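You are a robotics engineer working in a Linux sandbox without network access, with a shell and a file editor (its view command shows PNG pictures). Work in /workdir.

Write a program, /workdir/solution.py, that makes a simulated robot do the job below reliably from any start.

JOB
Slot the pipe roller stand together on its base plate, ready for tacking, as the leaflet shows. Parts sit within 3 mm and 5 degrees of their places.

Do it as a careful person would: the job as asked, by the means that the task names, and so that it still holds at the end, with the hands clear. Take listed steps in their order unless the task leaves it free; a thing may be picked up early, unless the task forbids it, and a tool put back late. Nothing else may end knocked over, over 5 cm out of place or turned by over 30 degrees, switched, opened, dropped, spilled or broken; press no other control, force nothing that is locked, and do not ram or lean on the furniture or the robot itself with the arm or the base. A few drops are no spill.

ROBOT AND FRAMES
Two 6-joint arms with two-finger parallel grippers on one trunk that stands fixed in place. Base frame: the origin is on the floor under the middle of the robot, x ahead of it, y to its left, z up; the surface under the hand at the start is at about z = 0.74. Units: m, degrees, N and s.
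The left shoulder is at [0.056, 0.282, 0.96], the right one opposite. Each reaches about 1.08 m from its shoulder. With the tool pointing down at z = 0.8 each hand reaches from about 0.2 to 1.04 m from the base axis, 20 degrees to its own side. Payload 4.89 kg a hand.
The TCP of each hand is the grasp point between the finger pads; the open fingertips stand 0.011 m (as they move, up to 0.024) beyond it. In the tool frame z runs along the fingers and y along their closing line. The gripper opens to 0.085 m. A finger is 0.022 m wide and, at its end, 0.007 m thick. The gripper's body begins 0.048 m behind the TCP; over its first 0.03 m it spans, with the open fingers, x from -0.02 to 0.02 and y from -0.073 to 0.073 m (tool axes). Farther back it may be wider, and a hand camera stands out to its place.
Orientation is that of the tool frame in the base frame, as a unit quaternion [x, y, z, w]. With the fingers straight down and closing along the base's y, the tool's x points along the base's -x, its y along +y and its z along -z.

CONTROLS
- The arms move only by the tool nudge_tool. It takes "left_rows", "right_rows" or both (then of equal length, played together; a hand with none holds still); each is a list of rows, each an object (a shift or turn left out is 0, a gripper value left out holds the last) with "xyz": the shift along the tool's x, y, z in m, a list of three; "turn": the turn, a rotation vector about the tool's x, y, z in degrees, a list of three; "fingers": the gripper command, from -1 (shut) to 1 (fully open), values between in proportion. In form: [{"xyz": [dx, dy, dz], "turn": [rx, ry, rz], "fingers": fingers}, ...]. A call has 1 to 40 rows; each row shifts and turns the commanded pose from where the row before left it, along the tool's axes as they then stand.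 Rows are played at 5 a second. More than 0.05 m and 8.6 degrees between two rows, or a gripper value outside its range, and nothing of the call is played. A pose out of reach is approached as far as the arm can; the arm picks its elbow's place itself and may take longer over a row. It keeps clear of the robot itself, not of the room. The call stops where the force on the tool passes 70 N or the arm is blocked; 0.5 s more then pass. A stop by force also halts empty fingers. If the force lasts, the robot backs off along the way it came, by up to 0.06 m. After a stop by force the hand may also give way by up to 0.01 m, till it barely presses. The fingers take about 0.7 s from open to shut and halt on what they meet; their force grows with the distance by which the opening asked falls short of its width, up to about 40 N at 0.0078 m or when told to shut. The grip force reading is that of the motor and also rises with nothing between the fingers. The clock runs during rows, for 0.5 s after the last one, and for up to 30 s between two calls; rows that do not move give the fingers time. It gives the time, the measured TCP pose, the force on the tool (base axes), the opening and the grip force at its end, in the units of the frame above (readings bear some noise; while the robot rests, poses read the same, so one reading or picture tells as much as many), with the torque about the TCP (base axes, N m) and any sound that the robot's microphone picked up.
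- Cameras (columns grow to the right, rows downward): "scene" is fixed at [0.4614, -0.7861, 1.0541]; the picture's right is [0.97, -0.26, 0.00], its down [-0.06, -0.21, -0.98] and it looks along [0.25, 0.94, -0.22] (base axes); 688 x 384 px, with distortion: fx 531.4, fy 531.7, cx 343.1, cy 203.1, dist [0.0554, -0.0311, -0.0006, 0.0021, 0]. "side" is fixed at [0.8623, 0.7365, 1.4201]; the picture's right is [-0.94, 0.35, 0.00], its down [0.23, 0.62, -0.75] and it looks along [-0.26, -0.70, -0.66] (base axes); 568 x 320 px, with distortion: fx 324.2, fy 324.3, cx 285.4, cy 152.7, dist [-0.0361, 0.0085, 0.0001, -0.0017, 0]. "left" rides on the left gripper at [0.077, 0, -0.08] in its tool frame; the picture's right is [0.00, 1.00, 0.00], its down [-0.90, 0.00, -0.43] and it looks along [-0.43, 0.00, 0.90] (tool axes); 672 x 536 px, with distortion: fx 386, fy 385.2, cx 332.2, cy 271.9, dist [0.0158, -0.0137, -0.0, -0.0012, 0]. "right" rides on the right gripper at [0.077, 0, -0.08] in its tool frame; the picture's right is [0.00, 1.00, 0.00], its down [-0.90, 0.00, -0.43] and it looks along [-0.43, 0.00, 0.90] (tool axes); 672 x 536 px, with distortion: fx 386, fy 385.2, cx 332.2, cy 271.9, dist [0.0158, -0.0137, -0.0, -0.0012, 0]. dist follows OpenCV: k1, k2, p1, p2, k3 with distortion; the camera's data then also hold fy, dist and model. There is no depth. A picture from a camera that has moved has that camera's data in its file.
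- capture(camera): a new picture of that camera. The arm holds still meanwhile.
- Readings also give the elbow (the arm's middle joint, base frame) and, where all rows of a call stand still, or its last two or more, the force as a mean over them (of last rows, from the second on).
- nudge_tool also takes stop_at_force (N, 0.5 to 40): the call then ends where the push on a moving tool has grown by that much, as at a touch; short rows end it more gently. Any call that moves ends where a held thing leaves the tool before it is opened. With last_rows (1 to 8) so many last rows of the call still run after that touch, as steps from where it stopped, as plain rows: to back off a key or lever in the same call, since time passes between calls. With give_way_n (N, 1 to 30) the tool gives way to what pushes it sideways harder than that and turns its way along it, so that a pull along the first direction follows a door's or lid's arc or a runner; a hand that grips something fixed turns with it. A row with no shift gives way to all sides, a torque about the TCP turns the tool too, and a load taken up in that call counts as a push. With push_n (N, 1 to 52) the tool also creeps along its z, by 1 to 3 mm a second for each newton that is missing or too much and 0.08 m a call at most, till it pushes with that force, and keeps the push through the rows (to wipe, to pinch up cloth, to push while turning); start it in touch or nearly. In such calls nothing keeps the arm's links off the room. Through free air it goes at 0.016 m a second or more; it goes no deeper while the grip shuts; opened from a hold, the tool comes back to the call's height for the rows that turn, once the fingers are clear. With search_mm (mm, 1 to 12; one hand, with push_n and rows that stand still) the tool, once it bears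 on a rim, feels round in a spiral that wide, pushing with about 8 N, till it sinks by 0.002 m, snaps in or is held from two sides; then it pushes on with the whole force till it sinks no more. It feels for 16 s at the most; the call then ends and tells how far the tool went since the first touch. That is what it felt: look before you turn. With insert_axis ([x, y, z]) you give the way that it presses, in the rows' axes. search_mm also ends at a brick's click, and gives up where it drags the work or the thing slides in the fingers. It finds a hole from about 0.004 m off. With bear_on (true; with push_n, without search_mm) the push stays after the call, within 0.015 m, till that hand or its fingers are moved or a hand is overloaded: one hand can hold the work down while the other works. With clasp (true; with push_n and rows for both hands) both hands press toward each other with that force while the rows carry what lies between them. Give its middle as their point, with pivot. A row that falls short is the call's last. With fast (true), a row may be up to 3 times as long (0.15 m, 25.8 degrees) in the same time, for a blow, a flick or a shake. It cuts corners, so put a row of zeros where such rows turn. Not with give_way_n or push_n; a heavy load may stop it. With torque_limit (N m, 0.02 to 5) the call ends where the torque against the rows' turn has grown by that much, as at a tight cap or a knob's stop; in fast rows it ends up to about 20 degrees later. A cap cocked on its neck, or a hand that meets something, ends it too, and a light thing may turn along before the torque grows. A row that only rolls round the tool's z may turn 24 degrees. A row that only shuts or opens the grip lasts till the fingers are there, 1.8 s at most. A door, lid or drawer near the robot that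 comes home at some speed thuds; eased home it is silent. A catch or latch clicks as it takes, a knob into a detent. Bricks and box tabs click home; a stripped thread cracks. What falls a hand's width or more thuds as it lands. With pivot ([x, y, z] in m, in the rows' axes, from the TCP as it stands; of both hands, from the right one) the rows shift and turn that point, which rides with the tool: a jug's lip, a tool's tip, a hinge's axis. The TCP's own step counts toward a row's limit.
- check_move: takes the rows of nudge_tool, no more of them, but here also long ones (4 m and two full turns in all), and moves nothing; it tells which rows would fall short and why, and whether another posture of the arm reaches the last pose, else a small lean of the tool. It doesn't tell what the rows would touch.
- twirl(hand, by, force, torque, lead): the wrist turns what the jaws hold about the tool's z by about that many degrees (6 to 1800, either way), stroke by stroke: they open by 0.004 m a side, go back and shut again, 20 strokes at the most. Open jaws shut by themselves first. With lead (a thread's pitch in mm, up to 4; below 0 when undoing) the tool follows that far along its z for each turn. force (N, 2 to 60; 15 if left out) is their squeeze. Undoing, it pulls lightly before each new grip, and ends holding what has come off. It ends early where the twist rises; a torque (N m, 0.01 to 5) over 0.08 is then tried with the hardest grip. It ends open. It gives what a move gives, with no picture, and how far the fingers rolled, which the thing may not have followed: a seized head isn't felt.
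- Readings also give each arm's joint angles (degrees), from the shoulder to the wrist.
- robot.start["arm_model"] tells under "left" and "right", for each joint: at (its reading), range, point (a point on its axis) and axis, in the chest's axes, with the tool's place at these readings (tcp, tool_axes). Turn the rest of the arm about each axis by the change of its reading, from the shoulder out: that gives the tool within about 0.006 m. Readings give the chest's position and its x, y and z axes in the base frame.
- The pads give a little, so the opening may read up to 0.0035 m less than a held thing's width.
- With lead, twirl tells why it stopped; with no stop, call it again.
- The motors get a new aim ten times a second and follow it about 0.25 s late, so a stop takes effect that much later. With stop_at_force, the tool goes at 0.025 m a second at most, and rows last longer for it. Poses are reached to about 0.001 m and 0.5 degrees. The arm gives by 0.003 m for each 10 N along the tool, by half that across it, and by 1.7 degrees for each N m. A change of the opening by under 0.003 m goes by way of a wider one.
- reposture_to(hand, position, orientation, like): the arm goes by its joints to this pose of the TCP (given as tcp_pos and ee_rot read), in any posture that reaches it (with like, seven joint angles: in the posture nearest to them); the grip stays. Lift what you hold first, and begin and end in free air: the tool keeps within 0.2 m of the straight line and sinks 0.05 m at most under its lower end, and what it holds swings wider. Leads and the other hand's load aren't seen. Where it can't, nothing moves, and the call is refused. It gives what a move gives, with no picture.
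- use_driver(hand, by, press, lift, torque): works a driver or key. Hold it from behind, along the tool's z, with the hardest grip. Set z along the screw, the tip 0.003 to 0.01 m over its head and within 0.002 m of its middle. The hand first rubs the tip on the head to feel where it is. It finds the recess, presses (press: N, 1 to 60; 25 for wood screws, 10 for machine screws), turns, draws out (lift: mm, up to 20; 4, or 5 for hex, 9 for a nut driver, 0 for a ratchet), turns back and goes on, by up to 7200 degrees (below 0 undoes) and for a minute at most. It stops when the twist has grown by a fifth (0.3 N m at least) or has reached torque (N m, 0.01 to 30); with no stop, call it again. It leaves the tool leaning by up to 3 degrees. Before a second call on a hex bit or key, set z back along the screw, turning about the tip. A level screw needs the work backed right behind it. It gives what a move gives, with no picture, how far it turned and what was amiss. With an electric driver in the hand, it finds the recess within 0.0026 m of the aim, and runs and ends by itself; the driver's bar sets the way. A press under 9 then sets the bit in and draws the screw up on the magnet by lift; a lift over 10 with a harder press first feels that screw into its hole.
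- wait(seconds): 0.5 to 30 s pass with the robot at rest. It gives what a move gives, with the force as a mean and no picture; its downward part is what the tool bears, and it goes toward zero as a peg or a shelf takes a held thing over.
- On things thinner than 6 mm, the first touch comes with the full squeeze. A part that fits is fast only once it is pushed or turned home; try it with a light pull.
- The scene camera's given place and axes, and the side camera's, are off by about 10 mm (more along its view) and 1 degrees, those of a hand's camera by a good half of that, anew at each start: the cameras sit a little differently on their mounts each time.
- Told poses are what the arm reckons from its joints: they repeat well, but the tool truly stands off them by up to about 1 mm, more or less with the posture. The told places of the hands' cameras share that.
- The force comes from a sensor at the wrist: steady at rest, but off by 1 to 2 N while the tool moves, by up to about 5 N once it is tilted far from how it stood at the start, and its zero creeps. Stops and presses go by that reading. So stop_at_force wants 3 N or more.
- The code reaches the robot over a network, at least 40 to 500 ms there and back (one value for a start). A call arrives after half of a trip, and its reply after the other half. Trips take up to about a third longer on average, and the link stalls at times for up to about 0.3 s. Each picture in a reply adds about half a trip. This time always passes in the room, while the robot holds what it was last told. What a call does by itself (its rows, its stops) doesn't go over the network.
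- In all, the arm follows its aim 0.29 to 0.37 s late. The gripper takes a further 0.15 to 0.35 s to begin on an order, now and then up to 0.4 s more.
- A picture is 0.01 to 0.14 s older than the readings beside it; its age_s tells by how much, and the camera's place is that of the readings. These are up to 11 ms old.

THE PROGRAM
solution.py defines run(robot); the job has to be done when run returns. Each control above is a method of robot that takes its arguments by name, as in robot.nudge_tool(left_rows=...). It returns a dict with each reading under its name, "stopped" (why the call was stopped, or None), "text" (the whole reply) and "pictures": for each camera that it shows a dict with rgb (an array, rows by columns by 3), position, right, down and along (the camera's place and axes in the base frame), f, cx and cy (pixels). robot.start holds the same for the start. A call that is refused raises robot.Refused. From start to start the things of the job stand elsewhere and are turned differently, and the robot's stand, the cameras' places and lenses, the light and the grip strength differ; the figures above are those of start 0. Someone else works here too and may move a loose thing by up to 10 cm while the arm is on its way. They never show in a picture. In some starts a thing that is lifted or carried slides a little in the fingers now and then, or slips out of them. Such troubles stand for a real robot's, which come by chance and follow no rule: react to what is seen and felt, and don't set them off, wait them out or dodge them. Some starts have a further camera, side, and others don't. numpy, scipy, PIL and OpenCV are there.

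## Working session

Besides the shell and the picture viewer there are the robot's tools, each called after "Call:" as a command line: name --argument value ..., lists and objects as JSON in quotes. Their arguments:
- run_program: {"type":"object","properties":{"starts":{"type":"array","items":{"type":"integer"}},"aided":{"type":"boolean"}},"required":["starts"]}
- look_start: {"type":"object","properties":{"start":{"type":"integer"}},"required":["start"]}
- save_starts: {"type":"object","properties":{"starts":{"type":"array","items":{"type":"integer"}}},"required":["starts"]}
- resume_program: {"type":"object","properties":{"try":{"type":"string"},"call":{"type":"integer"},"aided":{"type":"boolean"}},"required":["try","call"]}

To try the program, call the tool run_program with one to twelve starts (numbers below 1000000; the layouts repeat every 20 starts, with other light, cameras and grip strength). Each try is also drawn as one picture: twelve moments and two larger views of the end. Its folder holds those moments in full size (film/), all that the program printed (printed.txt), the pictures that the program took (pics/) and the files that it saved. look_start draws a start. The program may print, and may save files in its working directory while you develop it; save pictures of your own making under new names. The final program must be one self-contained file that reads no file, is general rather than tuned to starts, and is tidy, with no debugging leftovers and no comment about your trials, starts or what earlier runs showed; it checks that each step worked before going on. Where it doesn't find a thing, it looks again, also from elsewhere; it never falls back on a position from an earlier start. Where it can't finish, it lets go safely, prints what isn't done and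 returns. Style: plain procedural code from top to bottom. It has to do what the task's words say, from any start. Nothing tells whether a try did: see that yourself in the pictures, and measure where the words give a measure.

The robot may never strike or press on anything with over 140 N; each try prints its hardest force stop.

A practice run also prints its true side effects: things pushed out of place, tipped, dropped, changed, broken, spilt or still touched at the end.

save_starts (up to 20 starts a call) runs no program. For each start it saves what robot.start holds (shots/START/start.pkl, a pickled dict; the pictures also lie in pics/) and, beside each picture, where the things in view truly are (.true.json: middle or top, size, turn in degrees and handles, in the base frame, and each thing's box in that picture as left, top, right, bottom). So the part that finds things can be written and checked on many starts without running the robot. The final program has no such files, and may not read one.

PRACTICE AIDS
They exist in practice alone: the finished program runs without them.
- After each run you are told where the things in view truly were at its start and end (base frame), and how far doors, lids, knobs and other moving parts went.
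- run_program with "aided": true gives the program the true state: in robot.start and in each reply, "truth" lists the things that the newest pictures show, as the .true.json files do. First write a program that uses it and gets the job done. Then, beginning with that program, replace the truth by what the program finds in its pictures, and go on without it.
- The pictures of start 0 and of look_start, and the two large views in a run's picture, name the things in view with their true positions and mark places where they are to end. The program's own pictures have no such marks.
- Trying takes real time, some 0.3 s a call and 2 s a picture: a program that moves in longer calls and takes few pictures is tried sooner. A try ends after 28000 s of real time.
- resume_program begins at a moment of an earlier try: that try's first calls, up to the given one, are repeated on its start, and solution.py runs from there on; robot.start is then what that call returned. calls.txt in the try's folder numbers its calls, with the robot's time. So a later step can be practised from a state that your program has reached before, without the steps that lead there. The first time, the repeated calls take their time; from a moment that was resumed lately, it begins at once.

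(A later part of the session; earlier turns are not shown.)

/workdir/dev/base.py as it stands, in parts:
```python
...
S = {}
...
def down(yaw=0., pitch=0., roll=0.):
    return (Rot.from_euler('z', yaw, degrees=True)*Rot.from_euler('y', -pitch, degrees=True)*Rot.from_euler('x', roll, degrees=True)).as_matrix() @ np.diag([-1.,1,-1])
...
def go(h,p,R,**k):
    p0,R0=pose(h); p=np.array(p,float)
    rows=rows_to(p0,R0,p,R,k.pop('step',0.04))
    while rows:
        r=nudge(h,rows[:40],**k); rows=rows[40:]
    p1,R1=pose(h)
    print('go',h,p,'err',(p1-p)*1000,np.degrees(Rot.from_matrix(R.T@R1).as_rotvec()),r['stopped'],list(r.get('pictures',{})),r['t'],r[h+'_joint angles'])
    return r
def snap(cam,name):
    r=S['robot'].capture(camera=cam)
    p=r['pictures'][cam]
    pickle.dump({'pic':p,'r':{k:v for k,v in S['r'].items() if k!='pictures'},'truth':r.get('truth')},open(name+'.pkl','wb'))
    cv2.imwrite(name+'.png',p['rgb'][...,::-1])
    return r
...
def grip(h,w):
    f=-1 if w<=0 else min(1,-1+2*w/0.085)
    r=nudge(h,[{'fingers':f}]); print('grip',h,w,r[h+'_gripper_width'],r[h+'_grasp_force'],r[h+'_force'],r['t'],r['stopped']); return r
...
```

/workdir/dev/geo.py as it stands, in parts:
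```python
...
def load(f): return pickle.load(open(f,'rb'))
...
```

View /tmp/a.png

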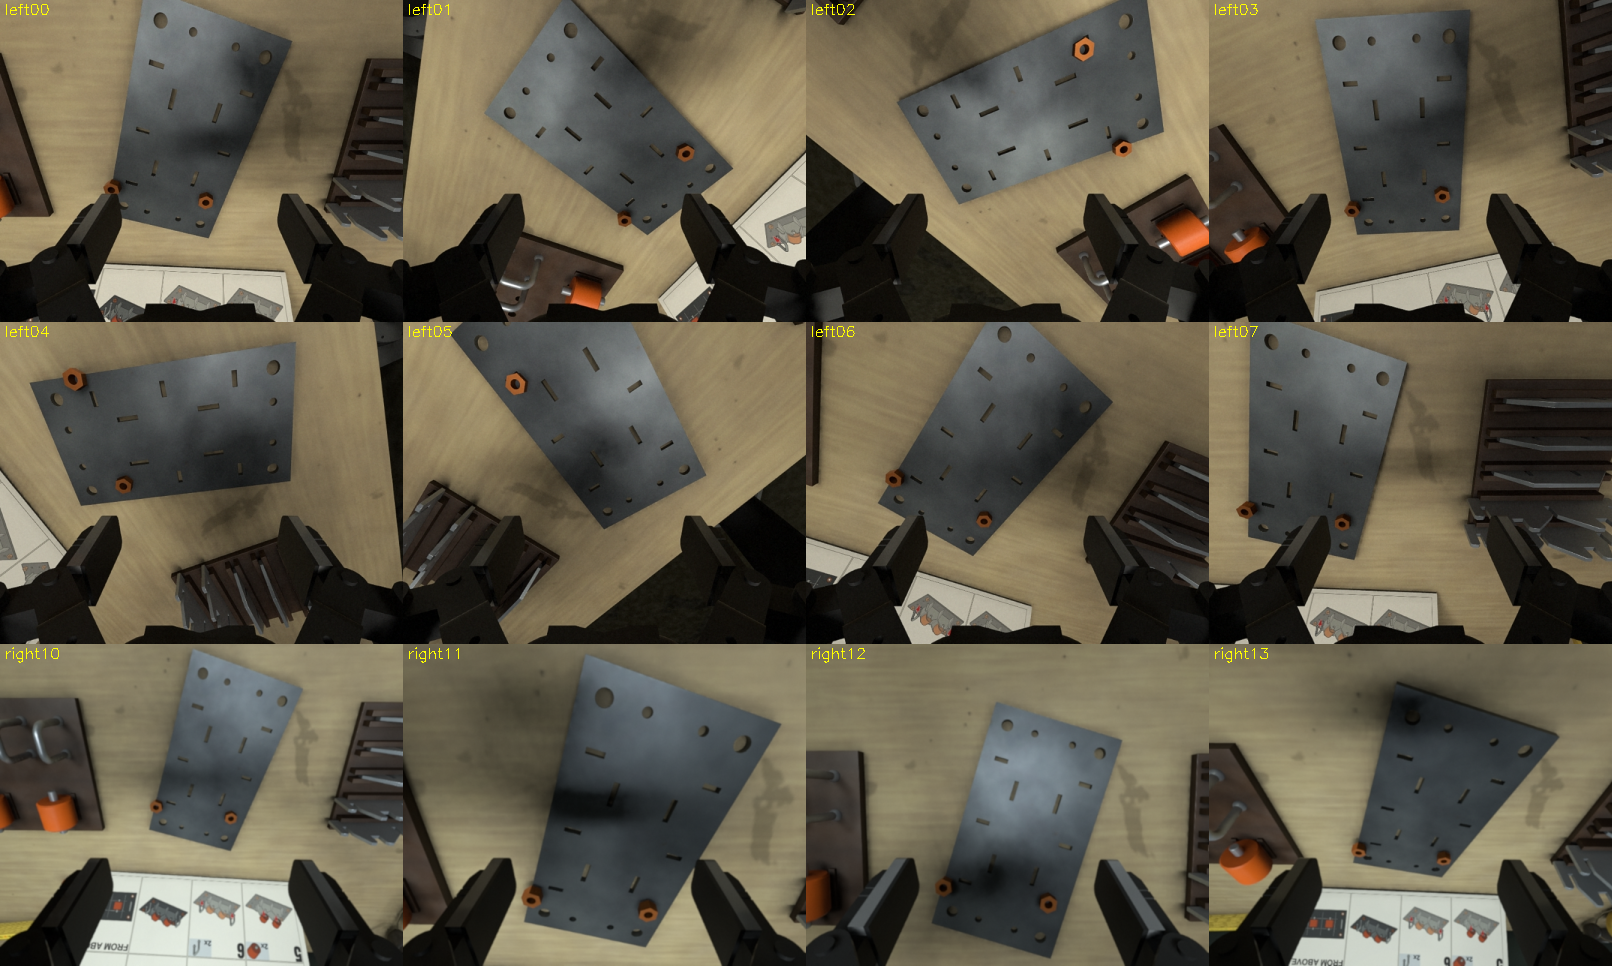

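```bash
cd /workdir/dev; cat > p1_shapes.py <<'EOF'
"""Slots the pipe roller stand together: nuts, cheeks, webs, rollers, handles."""
import cv2
import numpy as np
from scipy.optimize import least_squares
from scipy.spatial.transform import Rotation

MM = 0.001


# ---------------------------------------------------------------- poses

def pose(x=0.0, y=0.0, z=0.0, yaw=0.0, pitch=0.0, roll=0.0):
    """A 4 x 4 pose from metres and degrees."""
    T = np.eye(4)
    T[:3, :3] = Rotation.from_euler("ZYX", [yaw, pitch, roll], degrees=True).as_matrix()
    T[:3, 3] = x, y, z
    return T


def from_vector(v):
    """The pose (or stack of poses) of a shift and a rotation vector."""
    v = np.asarray(v, float)
    T = np.zeros(v.shape[:-1] + (4, 4))
    T[..., :3, :3] = Rotation.from_rotvec(v[..., 3:]).as_matrix()
    T[..., :3, 3] = v[..., :3]
    T[..., 3, 3] = 1
    return T


def to_vector(T):
    return np.r_[T[:3, 3], Rotation.from_matrix(T[:3, :3]).as_rotvec()]


def spread(x, y, z, rx, ry, rz):
    """Uncertainties of a pose, from millimetres and degrees."""
    return np.r_[np.array([x, y, z]) * MM, np.radians([rx, ry, rz])]


def inv(T):
    return np.linalg.inv(T)


def apply(T, points):
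    return np.asarray(points) @ T[:3, :3].T + T[:3, 3]


def unit(v):
    return v / np.maximum(np.linalg.norm(v, axis=-1, keepdims=True), 1e-12)


def yaw_of(T):
    return np.degrees(np.arctan2(T[1, 0], T[0, 0]))


def lean_of(T):
    return np.degrees(np.arccos(np.clip(T[2, 2], -1, 1)))


def raised(T, height):
    return pose(z=height) @ T


def gap(A, B):
    """Distance (m) and angle (degrees) between two poses."""
    v = to_vector(inv(A) @ B)
    return np.linalg.norm(v[:3]), np.degrees(np.linalg.norm(v[3:]))


# ---------------------------------------------------------------- the parts' shapes (drawn in mm)

def box(x, y, length, width):
    return np.array([[-1, -1], [1, -1], [1, 1], [-1, 1]]) * [length / 2, width / 2] + [x, y]


def ring(x, y, diameter, corners=16, turn=0.0):
    a = np.radians(turn) + np.arange(corners) * 2 * np.pi / corners
    return np.c_[np.cos(a), np.sin(a)] * diameter / 2 + [x, y]


def mirrored(half):
    half = np.array(half, float)
    return np.vstack([half, half[::-1] * [-1, 1]])


def prism(outline, low, high, holes=(), frame=np.eye(4), step=2.5):
    """An outline extruded along the frame's z: a raster to block sight lines, and its edges."""
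    corner = outline.min(0)
    raster = np.zeros(np.ceil((outline.max(0) - corner) * 4).astype(int)[::-1] + 1, np.uint8)
    points, tangents, outward = [], [], []
    for k, loop in enumerate([outline] + [hole[::-1] for hole in holes]):
        cv2.fillPoly(raster, [np.round((loop - corner) * 4).astype(np.int32)], int(k == 0))
        sides = np.roll(loop, -1, 0) - loop
        for start, side, before in zip(loop, sides, np.roll(sides, 1, 0)):
            length = np.linalg.norm(side)
            count = max(1, round(length / step))
            tangent = np.r_[side / length, 0]
            normal = np.array([tangent[1], -tangent[0], 0])
            for level, face in ((low, -1), (high, 1)):
                for i in range(count):
                    points.append(np.r_[start + side * (i + 0.5) / count, level])
                    tangents.append(tangent)
                    outward.append(normal + [0, 0, face])
            if unit(before) @ tangent[:2] < 0.87:
                count = max(2, round((high - low) / step))
                for i in range(count):
                    points.append(np.r_[start, low + (high - low) * (i + 0.5) / count])
                    tangents.append([0, 0, 1])
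                    outward.append(normal + np.r_[unit(before)[::-1] * [1, -1], 0])
    return {"frame": frame, "raster": raster,
            "low": np.r_[corner, low] * MM, "high": np.r_[outline.max(0), high] * MM,
            "points": apply(frame, np.array(points) * MM),
            "tangents": np.array(tangents) @ frame[:3, :3].T,
            "outward": unit(np.array(outward)) @ frame[:3, :3].T}


def tube(path, diameter, step=2.5):
    """A round bar along a path; its outline depends on where it is seen from."""
    path = np.array(path, float)
    points, tangents = [], []
    for a, b in zip(path[:-1], path[1:]):
        count = max(1, round(np.linalg.norm(b - a) / step))
        points += [a + (b - a) * (i + 0.5) / count for i in range(count)]
        tangents += [unit(b - a)] * count
    return {"axis": np.array(points) * MM, "tangents": np.array(tangents), "radius": diameter / 2 * MM}


UPRIGHT = pose(roll=90)
ENDWISE = pose(pitch=90)
NUT_HOLES = [(x, y) for x in (-122, 122) for y in (-59, 59)]
PLATE_HOLES = ([ring(x, y, 14.5) for x, y in NUT_HOLES]
               + [ring(x, y, 8.8, 12) for x in (-122, 122) for y in (-24, 24)]
               + [box(x, y, 24.8, 5.8) for x in (-48, 48) for y in (-28, 28)]
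               + [box(x, y, 5.8, 16.8) for x in (-80, 0, 80) for y in (-54, 54)])
CHEEK = mirrored([(36, 0), (36, -5.6), (37.4, -7), (58.6, -7), (60, -5.6), (60, 0), (95, 0), (95, 41),
                  (92, 44), (85.4, 44), (82.9, 41), (82.9, 21.7), (77.1, 21.7), (77.1, 41), (74.6, 44),
                  (64, 68), (57, 68), (54.5, 64), (54.5, 49), (41.5, 49), (41.5, 64), (39, 68),
                  (32.5, 68), (5.4, 44), (2.9, 41), (2.9, 21.7)])
WEB = mirrored([(23.1, 0), (25.1, 2.7), (25.1, 22.3), (30.9, 22.3), (30.9, 2.7), (32.9, 0), (46, 0),
                (46, -5.6), (47.4, -7), (60.6, -7), (62, -5.6), (62, 0), (68, 0), (68, 10), (36, 44)])
SHAPES = {
    "plate": [prism(box(0, 0, 290, 160), -8, 0, PLATE_HOLES, step=4)],
    "cheek": [prism(CHEEK, -2.5, 2.5, frame=UPRIGHT)],
    "web": [prism(WEB, -2.5, 2.5, frame=UPRIGHT)],
}
EOF
cat > p2_see.py <<'EOF'


# ---------------------------------------------------------------- fitting shapes to pictures

def project(view, points):
    """Pixels of points in the base frame."""
    c = (points - view["camera"][:3, 3]) @ view["camera"][:3, :3]
    depth = np.maximum(c[..., 2], 0.01)
    x, y = np.clip(c[..., 0] / depth, -1.5, 1.5), np.clip(c[..., 1] / depth, -1.5, 1.5)
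    fx, fy, cx, cy, k1, k2, p1, p2, k3 = view["lens"]
    r = np.minimum(x * x + y * y, 1.6)
    s = 1 + r * (k1 + r * (k2 + r * k3))
    return np.stack([fx * (x * s + 2 * p1 * x * y + p2 * (r + 2 * x * x)) + cx,
                     fy * (y * s + p1 * (r + 2 * y * y) + 2 * p2 * x * y) + cy], -1)


def hidden(eye, points, things):
    """Which points lie behind one of the things, given as (kind, pose), as seen from the eye."""
    blocked = np.zeros(len(points), bool)
    for kind, T in things:
        for solid in SHAPES[kind]:
            if "raster" not in solid:
                continue
            back = inv(T @ solid["frame"])
            start = apply(back, points)
            ray = apply(back, eye) - start
            ray[np.abs(ray) < 1e-9] = 1e-9
            a, b = (solid["low"] - start) / ray, (solid["high"] - start) / ray
            near = np.maximum(np.minimum(a, b).max(1), 0)
            far = np.minimum(np.maximum(a, b).min(1), 1)
            hit = np.flatnonzero((near < far) & ~blocked)
            t = near[hit, None] + (far - near)[hit, None] * np.linspace(0.02, 0.98, 24)
            cell = (start[hit, None, :2] + t[..., None] * ray[hit, None, :2] - solid["low"][:2]) * 4 / MM
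            cell = np.round(cell).astype(int)
            blocked[hit] = solid["raster"][cell[..., 1], cell[..., 0]].any(1)
    return blocked


def visible_edges(view, kind, T, others=()):
    """Points and tangents, in the part's frame, of those of its edges that the view shows."""
    eye = view["camera"][:3, 3]
    points, tangents, outward = [], [], []
    for solid in SHAPES[kind]:
        if "axis" in solid:
            side = unit(np.cross(solid["tangents"], solid["axis"] - apply(inv(T), eye)))
            for sign in (-1, 1):
                points.append(solid["axis"] + sign * solid["radius"] * side)
                tangents.append(solid["tangents"])
                outward.append(sign * side)
        elif "points" in solid:
            points.append(solid["points"])
            tangents.append(solid["tangents"])
            outward.append(solid["outward"])
    points, tangents, outward = np.vstack(points), np.vstack(tangents), np.vstack(outward)
    keep = in_view(view, apply(T, points))
    points, tangents, outward = points[keep], tangents[keep], outward[keep]
    keep = ~hidden(eye, apply(T, points + 0.4 * MM * outward), [(kind, T)] + list(others))
    return points[keep], tangents[keep]


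def lookup(image, pixels, outside=0):
    pixels = pixels.astype(np.float32)
    flat = pixels.reshape(len(pixels), -1, 2)
    values = cv2.remap(image, flat[..., 0], flat[..., 1], cv2.INTER_LINEAR, borderValue=outside)
    return values.reshape(pixels.shape[:-1] + image.shape[2:])


def in_view(view, points):
    return lookup(view["free"], project(view, points)) > 0.99


def picture_normals(view, points, tangents):
    pixels = project(view, points)
    along = unit(project(view, points + 0.2 * MM * tangents) - pixels)
    return pixels, along[:, ::-1] * [1, -1]


def edge_profiles(view, pixels, normals, reach):
    """Edge strength along each normal, in half-pixel steps out to the reach."""
    offsets = np.arange(-2 * reach - 1, 2 * reach + 2) / 2
    along = normals[:, ::-1] * [1, -1]
    grid = (pixels[:, None, None] + offsets[None, :, None, None] * normals[:, None, None]
            + np.array([-1.2, 0, 1.2])[None, None, :, None] * along[:, None, None])
    values = lookup(view["image"], grid).mean(2)
    slope = np.linalg.norm(values[:, 2:] - values[:, :-2], axis=2)
    free = lookup(view["free"], grid[:, 1:-1, 1]) > 0.99
    return offsets[1:-1], slope * free / lookup(view["level"], pixels, 255)[:, None]


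def nearest_edges(view, pixels, normals, width):
    """For each model point, the offset to the picture's likeliest edge and how clear that is."""
    offsets, strength = edge_profiles(view, pixels, normals, int(2.5 * width + 2))
    left, middle, right = strength[:, :-2], strength[:, 1:-1], strength[:, 2:]
    peak = (middle > left) & (middle >= right) & (left > 0) & (right > 0)
    clear = peak * middle ** 2 / (middle ** 2 + view["faint"] ** 2)
    rows = np.arange(len(pixels))
    best = (clear * middle ** 0.3 * np.exp(-0.5 * (offsets[1:-1] / width) ** 2)).argmax(1)
    left, middle, right = left[rows, best], middle[rows, best], right[rows, best]
    fine = 0.25 * (right - left) / np.maximum(2 * middle - left - right, 1e-9)
    return offsets[1:-1][best] + np.clip(fine, -0.25, 0.25), clear[rows, best]


def refine(views, kind, T, doubt, others=(), widths=(4, 3, 2, 1.5, 1, 1), prior=None):
    """Fits a part's pose to its edges. doubt: how far it may lie from the prior, in its own axes.

    Returns the pose, the share of its edges that were found, and the fit's information matrix.
    """
    prior = T if prior is None else prior
    doubt = np.maximum(doubt, 1e-7)
    share, information = 0.0, np.zeros((6, 6))
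    for k, width in enumerate(widths):
        if k % 2 == 0:
            edges = [visible_edges(view, kind, T, others) for view in views]
        rows, offsets, weights = [], [], []
        for view, (points, tangents) in zip(views, edges):
            if len(points) < 6:
                continue
            pixels, normals = picture_normals(view, apply(T, points), tangents @ T[:3, :3].T)
            offset, clear = nearest_edges(view, pixels, normals, width)
            moved = [project(view, apply(T @ from_vector(step), points)) for step in 1e-5 * np.eye(6)]
            rows.append(((np.array(moved) - pixels) * normals).sum(2).T / 1e-5)
            offsets.append(offset)
            weights.append(clear)
        if not rows:
            break
        J, offset, clear = np.vstack(rows), np.concatenate(offsets), np.concatenate(weights)
        step = np.zeros(6)
        for _ in range(4):
            miss = offset - J @ step
            weight = clear / (1 + (miss / (0.7 * width)) ** 2) ** 2 / (1.5 * width) ** 2
            information = J.T @ (J * weight[:, None])
            step = np.linalg.solve(information + np.diag(doubt ** -2),
                                   J.T @ (weight * offset) - to_vector(inv(prior) @ T) / doubt ** 2)
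        T = T @ from_vector(step)
        share = float(np.mean(clear * (np.abs(offset - J @ step) < 1.2)))
    return T, share, information
EOF
cat > t_cal.py <<'EOF'
exec(open('p1_shapes.py').read()); exec(open('p2_see.py').read())
import pickle,glob,sys,time
np.set_printoptions(precision=2, suppress=True, linewidth=200)
MOUNT=np.eye(4); a=np.radians(25.5)
MOUNT[:3,:3]=np.array([[0,1,0],[-np.cos(a),0,-np.sin(a)],[-np.sin(a),0,np.cos(a)]]).T; MOUNT[:3,3]=0.077,0,-0.08
def mk(p):
    T=np.eye(4); T[:3,:3]=Rotation.from_matrix(np.array([p['right'],p['down'],p['along']]).T).as_matrix(); T[:3,3]=p['position']
    im=cv2.GaussianBlur(p['rgb'].astype(np.float32),(0,0),0.7)
    free=np.zeros(im.shape[:2],np.float32); free[3:-3,3:-3]=1; free[300:,:230]=0; free[300:,430:]=0
    return dict(camera=T,told=T,lens=[p['f'],p['fy'],p['cx'],p['cy'],*p['dist']],image=im,free=free,level=cv2.GaussianBlur(im.mean(2),(0,0),5)+12,faint=0.06,rgb=p['rgb'])
def draw(v,kind,T,others=(),sc=2):
    im=cv2.resize(v['rgb'][...,::-1],None,fx=sc,fy=sc,interpolation=cv2.INTER_CUBIC)
    P,_=visible_edges(v,kind,T,others)
    for u in (project(v,apply(T,P))+.5)*sc-.5: cv2.circle(im,tuple(np.round(u*16).astype(int)),12,(0,255,0),-1,cv2.LINE_AA,4)
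    return im
if __name__=='__main__':
  out={}
  for s in [0,3,9]:
    for h in ['left','right']:
        ds=[pickle.load(open(f,'rb')) for f in sorted(glob.glob(f'../runs/006_start{s}/{h}*.pkl'))]
        t=[t for d in ds for t in d['truth'] if 'plate' in t['name']][0]
        P=pose(*t['centre'][:2],0.748,t['yaw']); res=[]; corr=np.eye(4)
        for i,d in enumerate(ds):
            v=mk(d['pic']); v['camera']=v['told']@corr; t0=time.time()
            T,sh,I=refine([v],'plate',P,spread(20,20,20,3,3,3),widths=(14,12,10,8,6,4,3,2,1.5,1,1,1))
            C=inv(T)@v['camera']
            if i==0: corr=inv(v['told'])@P@C
            tool=np.eye(4); tool[:3,:3]=Rotation.from_quat(d['r'][h+'_ee_rot']).as_matrix(); tool[:3,3]=d['r'][h+'_tcp_pos']
            res.append((C,I,v['told'],tool,d['r'][h+'_joint angles']))
            if i<2: print(s,h,i,round(sh,2),np.sqrt(np.diag(inv(I)))*[1e3,1e3,1e3,57,57,57],round(time.time()-t0,2))
            if (s,h,i)==(9,'left',4): cv2.imwrite('/tmp/a.png',draw(v,'plate',T)[:750])
        out[s,h]=(P,res)
  pickle.dump(out,open('/tmp/cal.pkl','wb'))
EOF
python3 t_cal.py; cat > t_cal2.py <<'EOF'
from t_cal import *
out=pickle.load(open('/tmp/cal.pkl','rb'))
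for (s,h),(P,res) in out.items():
  for which in (2,3):
    def f(x,full=False):
        M=MOUNT@from_vector(x[:6]); Q=P@from_vector(x[6:])
        r=[]
        for e in res:
            tool=e[2]@inv(MOUNT) if which==2 else e[3]
            true=Q@e[0]@inv(M)
            D=pose(*tool[:3,3]); v=to_vector(inv(D)@true@inv(tool)@D)
            r.append(v/spread(1,1,1,1,1,1))
        return np.array(r) if full else (np.array(r)*[1,1,1,3,3,3]).ravel()
    x=least_squares(f,np.zeros(12),x_scale=1e-3).x; r=f(x,True)
    print(s,h,'cam' if which==2 else 'tcp',x/np.tile(spread(1,1,1,1,1,1),2),'rms',r.std(0))
    if s==9 and h=='right' and which==3: print(r)
EOF
python3 t_cal2.py
```

```text
0 left 0 0.82 [0.1  0.1  0.23 0.21 0.12 0.05] 0.12
0 left 1 0.78 [0.16 0.09 0.2  0.19 0.17 0.06] 0.1
0 right 0 0.87 [0.09 0.1  0.23 0.29 0.12 0.05] 0.1
0 right 1 0.89 [0.12 0.07 0.16 0.17 0.12 0.04] 0.11
3 left 0 0.87 [0.14 0.09 0.18 0.17 0.14 0.05] 0.11
3 left 1 0.85 [0.1  0.09 0.24 0.22 0.11 0.05] 0.13
3 right 0 0.87 [0.14 0.08 0.17 0.17 0.14 0.05] 0.11
3 right 1 0.88 [0.12 0.09 0.22 0.22 0.12 0.05] 0.1
9 left 0 0.85 [0.1  0.1  0.25 0.3  0.13 0.05] 0.1
9 left 1 0.85 [0.1  0.09 0.25 0.21 0.14 0.05] 0.11
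9 right 0 0.79 [0.1  0.09 0.23 0.22 0.12 0.05] 0.12
9 right 1 0.78 [0.11 0.09 0.22 0.28 0.16 0.05] 0.1
0 left cam [ 3.93  1.73 -3.67  0.15 -0.49 -0.6   0.42 -0.28  0.51  0.03 -0.02  0.48] rms [0.18 0.21 0.15 0.05 0.03 0.02]
0 left tcp [ 3.85  1.82 -3.54  0.15 -0.5  -0.54  0.56 -0.15  0.07  0.04 -0.03  0.43] rms [0.21 0.2  0.12 0.04 0.05 0.03]
0 right cam [ 0.74  2.25  5.29  0.79 -0.2  -0.05  0.19 -0.72 -0.2   0.02 -0.01  0.47] rms [0.13 0.25 0.15 0.07 0.03 0.01]
0 right tcp [ 0.69  2.31  5.27  0.79 -0.22 -0.03  0.28 -0.15 -0.05  0.01 -0.01  0.45] rms [0.17 0.29 0.16 0.07 0.04 0.05]
3 left cam [-1.52 -2.84 -5.16  0.17  0.1   0.13  0.32  0.59  1.2   0.1  -0.01 -0.48] rms [0.18 0.22 0.15 0.05 0.03 0.02]
3 left tcp [-1.47 -2.84 -4.96  0.19  0.06  0.18  0.17  0.15  0.41 -0.02  0.01 -0.43] rms [0.14 0.26 0.1  0.07 0.05 0.04]
3 right cam [ 6.47 -2.61  7.28 -0.12  0.13  0.42  0.63 -0.26 -1.45  0.04 -0.07 -0.45] rms [0.16 0.16 0.13 0.03 0.04 0.02]
3 right tcp [ 6.43 -2.47  7.28 -0.12  0.12  0.52  0.68 -0.   -1.51 -0.06 -0.04 -0.45] rms [0.18 0.17 0.16 0.06 0.06 0.04]
9 left cam [-0.41  6.84 -9.5  -0.04  0.06 -0.08 -1.58  0.54  0.41 -0.05  0.16  0.12] rms [0.1  0.44 0.36 0.1  0.04 0.03]
9 left tcp [-0.28  6.77 -9.2  -0.    0.12 -0.17 -1.23  0.3  -0.18 -0.05  0.1   0.06] rms [0.11 0.42 0.25 0.09 0.05 0.04]
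9 right cam [ 0.82 -1.38  4.64 -0.23 -0.76 -0.19 -1.01  1.63  0.26  0.04  0.04  0.11] rms [0.21 0.17 0.18 0.05 0.05 0.02]
9 right tcp [ 0.98 -1.36  4.65 -0.21 -0.71 -0.31 -0.7   0.96  0.44  0.01 -0.04  0.09] rms [0.24 0.15 0.14 0.06 0.06 0.05]
[[-0.21  0.02 -0.25  0.   -0.09  0.11]
 [ 0.21  0.1   0.   -0.07  0.03 -0.03]
 [ 0.3  -0.06  0.02 -0.05  0.08 -0.01]
 [-0.21  0.08 -0.09 -0.09  0.02 -0.  ]
 [-0.01 -0.03 -0.13  0.05  0.04  0.01]
 [-0.24  0.32  0.16 -0.1  -0.06 -0.06]
 [-0.13 -0.12 -0.11  0.01 -0.04  0.02]
 [ 0.26 -0.03  0.21 -0.06  0.07  0.05]
 [-0.07 -0.05  0.13  0.04 -0.03  0.03]
 [ 0.12 -0.16 -0.03  0.06 -0.01 -0.03]
 [-0.64 -0.27  0.1   0.07 -0.11 -0.01]
 [ 0.31  0.02 -0.02 -0.02  0.03 -0.05]
 [ 0.08  0.17 -0.1  -0.07  0.09 -0.01]
 [ 0.18  0.23  0.22  0.01  0.05 -0.07]
 [ 0.11 -0.13 -0.23  0.12  0.05  0.1 ]
 [-0.07 -0.08  0.11 -0.02  0.02  0.01]]
```

View /tmp/a.png

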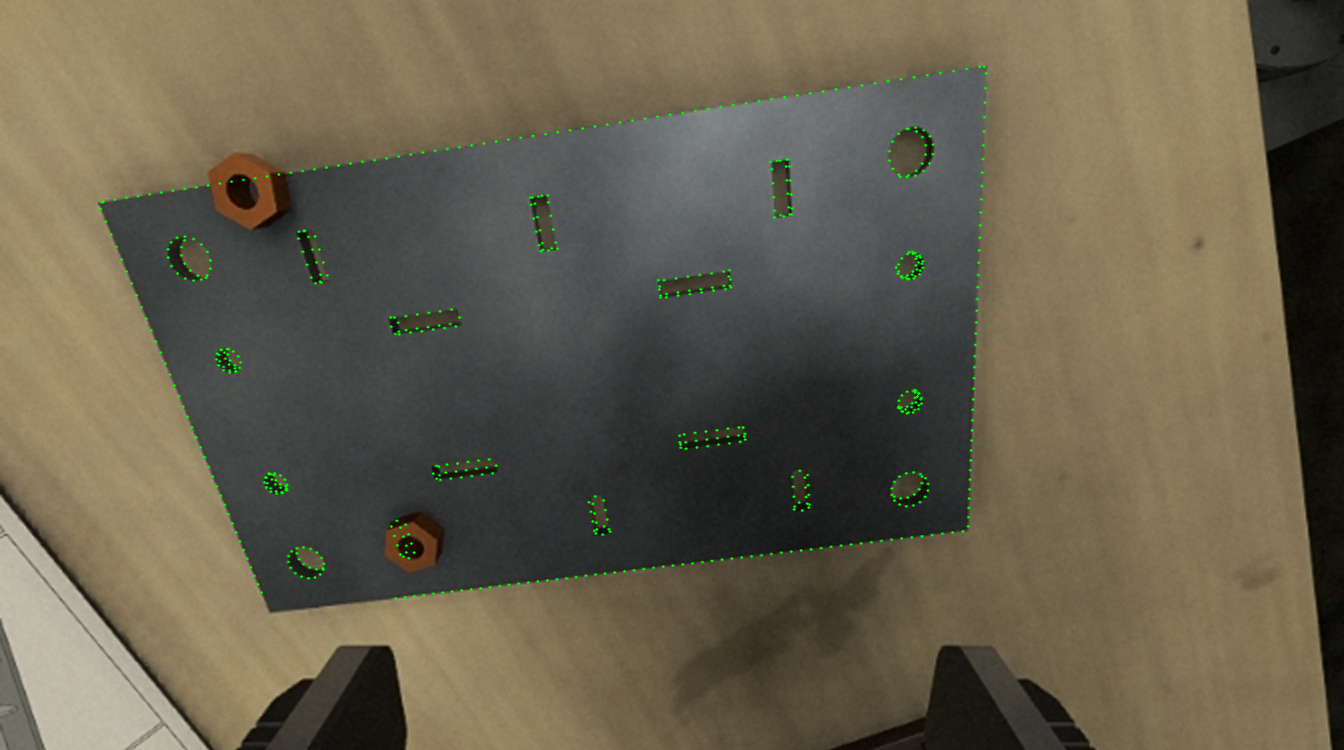

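```bash
cd /workdir/dev; cat > t_dim.py <<'EOF'
from t_cal import *
import geo
CAL={'left':[3.93,1.73,-3.67,0.15,-0.49,-0.6],'right':[0.74,2.25,5.29,0.79,-0.2,-0.05]}
def V(f,h):
    d=pickle.load(open('../runs/'+f+'.pkl','rb')); v=mk(d['pic']); v['camera']=v['told']@from_vector(np.array(CAL[h])*spread(1,1,1,1,1,1)); v['d']=d
    return v
def rect(v,o,ex,ey,xr,yr,s,**k):
    p=dict(v['d']['pic']); p['position']=v['camera'][:3,3]; p['right'],p['down'],p['along']=v['camera'][:3,:3].T
    return geo.rect(p,o,ex,ey,xr,yr,s,**k)
def pad(ims):
    h=max(i.shape[0] for i in ims); return np.hstack([np.pad(i,((0,h-i.shape[0]),(0,4),(0,0))) for i in ims])
def vs(ims):
    w=max(i.shape[1] for i in ims); return np.vstack([np.pad(i,((0,4),(0,w-i.shape[1]),(0,0))) for i in ims])
if __name__=='__main__':
    X,Y,Z=np.eye(3)
    P=pose(0.6694,0.1257,0.7485,17.48)
    # per-hole residuals
    acc={}
    for n in ['p1','p5','p6','p7']:
        v=V('003_start0/'+n,'left'); T,sh,_=refine([v],'plate',P,spread(3,3,3,1,1,1))
        for k,loop in enumerate([box(0,0,290,160)]+PLATE_HOLES):
            s=prism(loop,-8,0,step=0.7); m=(abs(s['points'][:,2])<1e-6)&(abs(s['tangents'][:,2])<.1); pts,tg=s['points'][m],s['tangents'][m]
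            ok=in_view(v,apply(T,pts)); pts,tg=pts[ok],tg[ok]
            if len(pts)<10: continue
            px,nr=picture_normals(v,apply(T,pts),tg@T[:3,:3].T); off,cl=nearest_edges(v,px,nr,1.5)
            o=np.c_[tg[:,1],-tg[:,0],0*tg[:,0]]; sc=((project(v,apply(T,pts+o*MM))-px)*nr).sum(1)
            sg=np.sign(loop.mean(0)+1e-3)
            acc.setdefault(tuple(np.abs(loop.mean(0)).round()),[]).append(np.c_[o[:,0]*sg[0],o[:,1]*sg[1],off/sc,cl])
    for k,a in acc.items():
        a=np.vstack(a); a=a[a[:,3]>.7]; A=np.c_[a[:,0],a[:,1],a[:,0]**2,a[:,1]**2]
        print(k,'dx dy growx growy',least_squares(lambda x:A@x-a[:,2],np.zeros(4),loss='cauchy',f_scale=.1).x)
    a=rect(V('003_start0/h0','right'),[0.655,-0.2305,0.752],X,Z,(-40,40),(-10,70),7,gain=1.3)
    b=rect(V('003_start0/h1','right'),[0.77,-0.3095,0.777],X,unit(np.array([0,.77,.64])),(-45,45),(-40,40),7)
    c=rect(V('003_start0/n1','right'),[0.5515,-0.16,0.755],X,Y,(-20,20),(-20,20),14,grid=5)
    d=rect(V('003_start0/n0','right'),[0.5515,-0.16,0.740],-Y,Z,(-20,20),(-15,25),14,grid=5)
    e=rect(V('003_start0/w3','left'),[0.71,0.35,0.75],X,Y,(-115,115),(-90,90),3.1)
    f=rect(V('004_start0/roller_above','right'),[0.7,-0.3,0.752],X,Y,(-100,120),(-70,150),2.5)
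    cv2.imwrite('/tmp/a.png',vs([pad([a,b,c]),pad([d,e,f])]))
EOF
python3 t_dim.py
```

```text
(np.float64(0.0), np.float64(0.0)) dx dy growx growy [-0.0075 -0.0029  0.0087  0.0035]
(np.float64(122.0), np.float64(59.0)) dx dy growx growy [-0.0448 -0.0419 -0.0963 -0.0874]
(np.float64(122.0), np.float64(24.0)) dx dy growx growy [-0.0153 -0.027  -0.0559 -0.0013]
(np.float64(48.0), np.float64(28.0)) dx dy growx growy [ 0.005  -0.0299 -0.0211 -0.1031]
(np.float64(80.0), np.float64(54.0)) dx dy growx growy [ 0.0051  0.0154 -0.1442 -0.0489]
(np.float64(0.0), np.float64(54.0)) dx dy growx growy [ 0.0012  0.0128 -0.1238 -0.0943]
```

View /tmp/a.png

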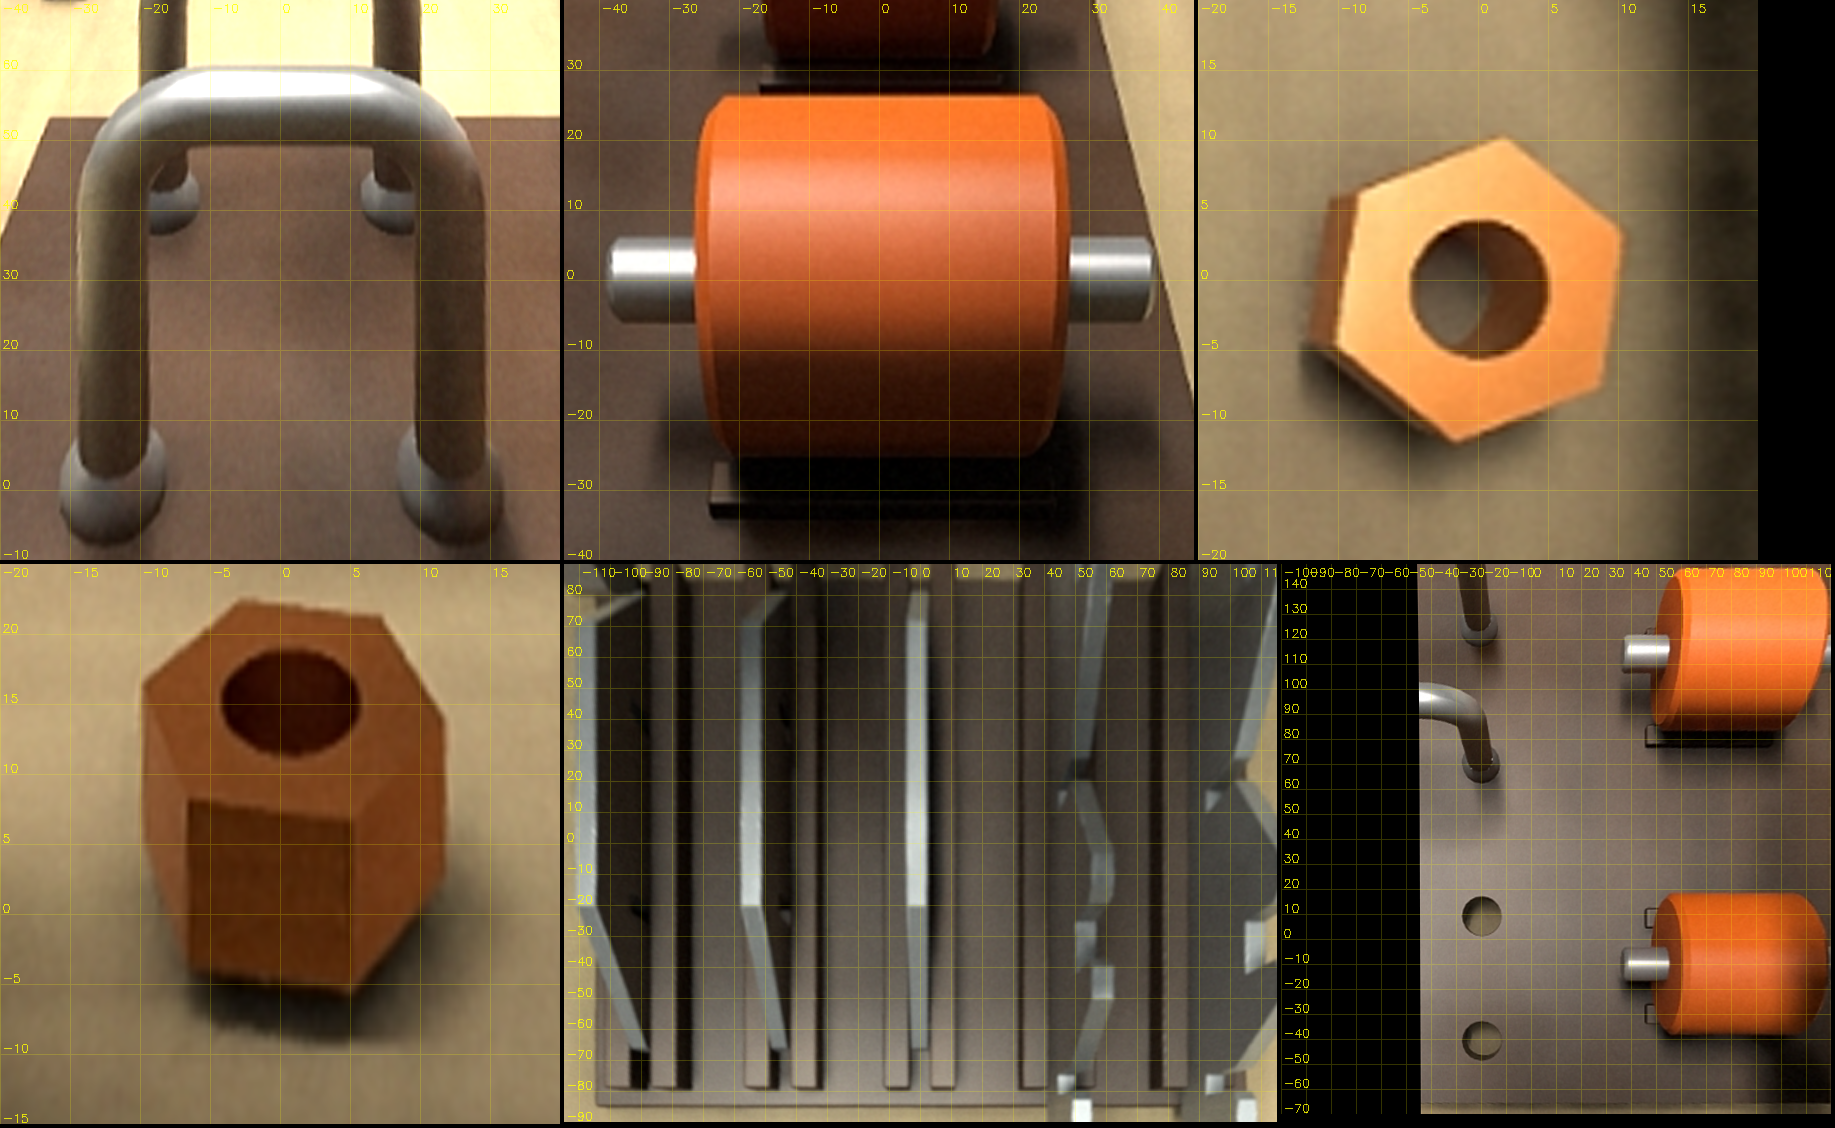

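```bash
cd /workdir; sed -e "s/^    print('go'.*$/    pass/" -e "s/; print('grip'.*; return r/; return r/" dev/base.py > solution.py; cat >> solution.py <<'EOF'
def run(robot):
    S['robot']=robot; S['r']=robot.start
    go('left',[0.6,0.25,1.05],down(-90,0))
    go('left',[0.6,0.25,1.0],down(-90,40))
    def shot(n,d=0.17,z=0.95,off=-0.02):
        view('left',[0.65,-0.1,z],d,down(-90,64),n,off=(off,0,0))
    go('right',[0.65,-0.1,0.92],down(0)); shot('g_side',0.35,1.0,-0.0)
    go('right',[0.65,-0.1,0.92],down(90)); snap('left','g_85')
    for w in (56,30,5):
        grip('right',w/1000); snap('left','g_%d'%w)
    go('left',[0.6,0.25,1.0],down(-90,40))
    for nm,x,y,z,yaw,w in [('handle',0.655,-0.23,0.818,0,0.04),('nut',0.5515,-0.16,0.771,-69+90,0.04)]:
        grip('right',w)
        go('right',[x,y,0.90],down(yaw))
        go('right',[x,y,z],down(yaw),step=0.01,stop_at_force=8)
        grip('right',0)
        r=go('right',[x,y,0.90],down(yaw),step=0.02)
        go('right',[0.65,-0.1,0.98],down(0 if nm=='handle' else 90))
        shot(nm+'_face',0.17 if nm=='handle' else 0.2)
        go('left',[0.6,0.25,1.0],down(-90,40))
        go('right',[x,y,0.90],down(yaw))
        go('right',[x,y,z+0.02],down(yaw))
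        r=go('right',[x,y,z-0.003],down(yaw),step=0.005,stop_at_force=8)
        grip('right',w)
        go('right',[x,y,0.90],down(yaw))
EOF
```

```text
(no output)
```

Call:
run_program --starts '[0]' --aided true

```text
start 0: the program ran to its end; ended at 72 s after 42 calls; force stops 0; side effects: none; picture: runs/007_start0/film.png
truly, at the start (base frame, m): slotted base plate middle [0.669, 0.126, 0.744], turned 17.0 degrees; cross web middle [0.626, 0.35, 0.775], turned -90.0 degrees; cross web middle [0.668, 0.35, 0.775], turned -90.0 degrees; cross web middle [0.71, 0.35, 0.775], turned -90.0 degrees; notched side cheek middle [0.752, 0.35, 0.787], turned -90.0 degrees; notched side cheek middle [0.794, 0.35, 0.787], turned -90.0 degrees; orange roller middle [0.77, -0.199, 0.777], turned -90.0 degrees; loop handle middle [0.655, -0.175, 0.779], turned -90.0 degrees; orange roller middle [0.77, -0.309, 0.777], turned -90.0 degrees; loop handle middle [0.655, -0.23, 0.779], turned -90.0 degrees; coppered weld nut middle [0.757, -0.073, 0.747], turned -86.0 degrees; coppered weld nut middle [0.674, -0.023, 0.747], turned -108.0 degrees; coppered weld nut middle [0.584, -0.056, 0.747], turned 146.0 degrees; coppered weld nut middle [0.551, -0.16, 0.747], turned -69.0 degrees
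truly, at the end (base frame, m): slotted base plate middle [0.669, 0.126, 0.744], turned 17.0 degrees; cross web middle [0.626, 0.35, 0.775], turned -90.0 degrees; cross web middle [0.668, 0.35, 0.775], turned -90.0 degrees; cross web middle [0.71, 0.35, 0.775], turned -90.0 degrees; notched side cheek middle [0.752, 0.35, 0.787], turned -90.0 degrees; notched side cheek middle [0.794, 0.35, 0.787], turned -90.0 degrees; orange roller middle [0.77, -0.199, 0.777], turned -90.0 degrees; loop handle middle [0.655, -0.175, 0.779], turned -90.0 degrees; orange roller middle [0.77, -0.309, 0.777], turned -90.0 degrees; loop handle middle [0.656, -0.229, 0.779], turned -90.0 degrees; coppered weld nut middle [0.757, -0.073, 0.747], turned -86.0 degrees; coppered weld nut middle [0.674, -0.023, 0.747], turned -108.0 degrees; coppered weld nut middle [0.584, -0.056, 0.747], turned 146.0 degrees; coppered weld nut middle [0.552, -0.16, 0.747], turned -69.0 degrees; roller stand leaflet middle [0.987, 0.095, 0.873], turned -88.0 degrees
```

```bash
cd /workdir/dev; cat > t_dim2.py <<'EOF'
from t_dim import *
X,Y,Z=np.eye(3)
def R(n,xr,yr,s,**k):
    v=V('007_start0/'+n,'left'); return rect(v,v['d']['r']['right_tcp_pos'],X,Z,xr,yr,s,**k)
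k=dict(gain=3,gam=0.6,grid=20)
cv2.imwrite('/tmp/a.png',vs([pad([R('g_side',(-130,70),(-30,190),2.6,**k)]+[R('g_%d'%w,(-85,85),(-30,190),2.6,**k) for w in (85,30,5)]),
  pad([R('handle_face',(-40,40),(-80,0),7,gain=2,gam=.7,grid=5),R('nut_face',(-35,35),(-40,20),9,gain=3,gam=.6,grid=5),R('g_56',(-85,85),(-30,190),2.6,**k)])]))
EOF
python3 t_dim2.py
```

```text
(no output)
```

View /tmp/a.png

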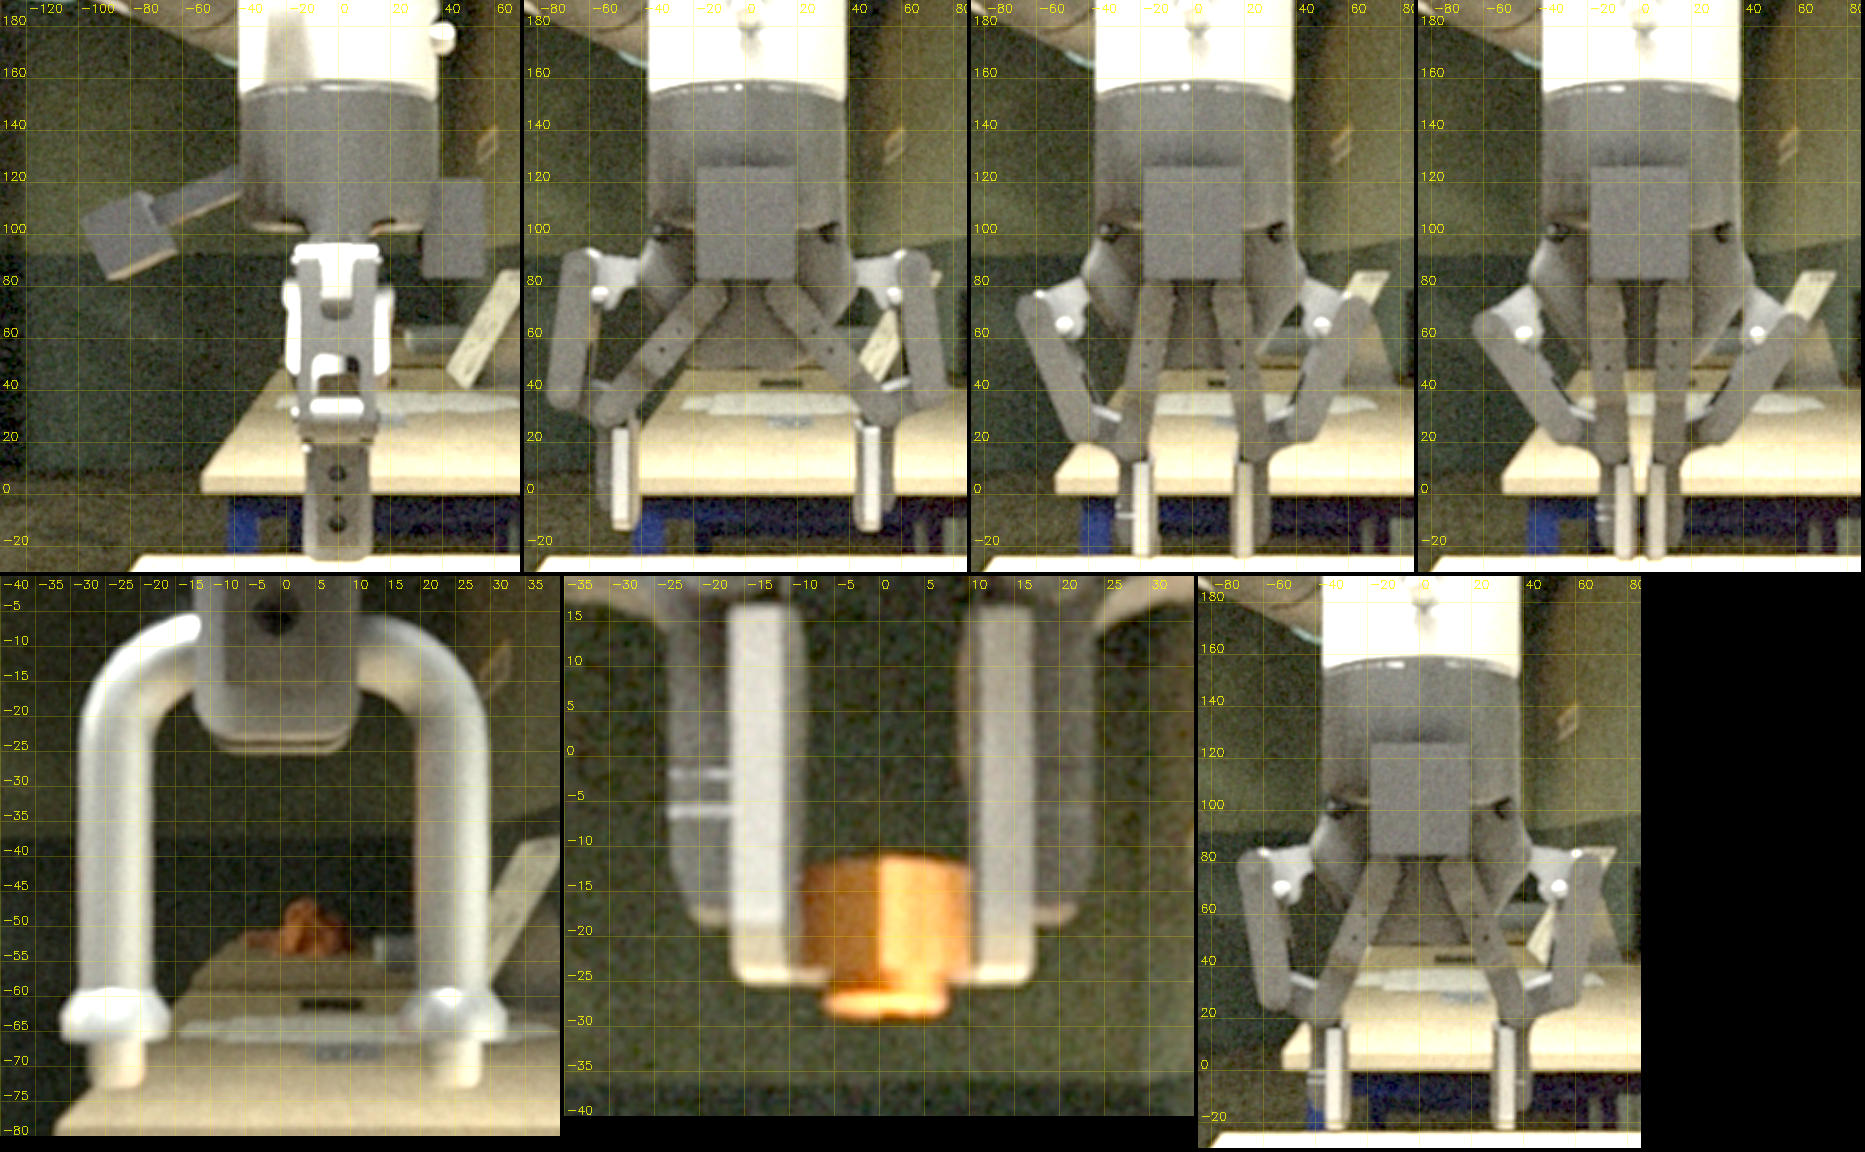

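```bash
cd /workdir/dev; python3 -c "
from geo import *
for n in ['nut_face','handle_face']:
    d=load('../runs/007_start0/%s.pkl'%n); print(d['r']['right_tcp_pos'],d['r']['right_gripper_width'],[(t['name'],t['centre'],t['tilt'],t['foot_top_z']) for t in d['truth'] if t['centre'][2]>.9], d['pic']['position'])
"; sed -n 25,42p ../runs/007_start0/calls.txt | tr '\n' ';'
```

```text
[0.6497, -0.1003, 0.9801] 0.0189 [('coppered weld nut', [0.65, -0.1, 0.959], 1, [0.951, 0.966])] [0.6495 0.1086 0.9344]
[0.6505, -0.1004, 0.9797] 0.0096 [('loop handle', [0.651, -0.1, 0.941], 0, [0.906, 0.975])] [0.6486 0.0777 0.9341]
25 39.8 s nudge_tool;26 41.8 s nudge_tool;27 43.2 s nudge_tool;28 44.6 s nudge_tool;29 45.5 s nudge_tool;30 47.1 s nudge_tool;31 53.0 s nudge_tool;32 54.6 s nudge_tool;33 56.8 s nudge_tool;34 59.3 s nudge_tool;35 61.5 s nudge_tool;36 61.6 s capture;37 63.8 s nudge_tool;38 66.4 s nudge_tool;39 67.7 s nudge_tool;40 69.5 s nudge_tool;41 70.8 s nudge_tool;42 72.4 s nudge_tool;
```

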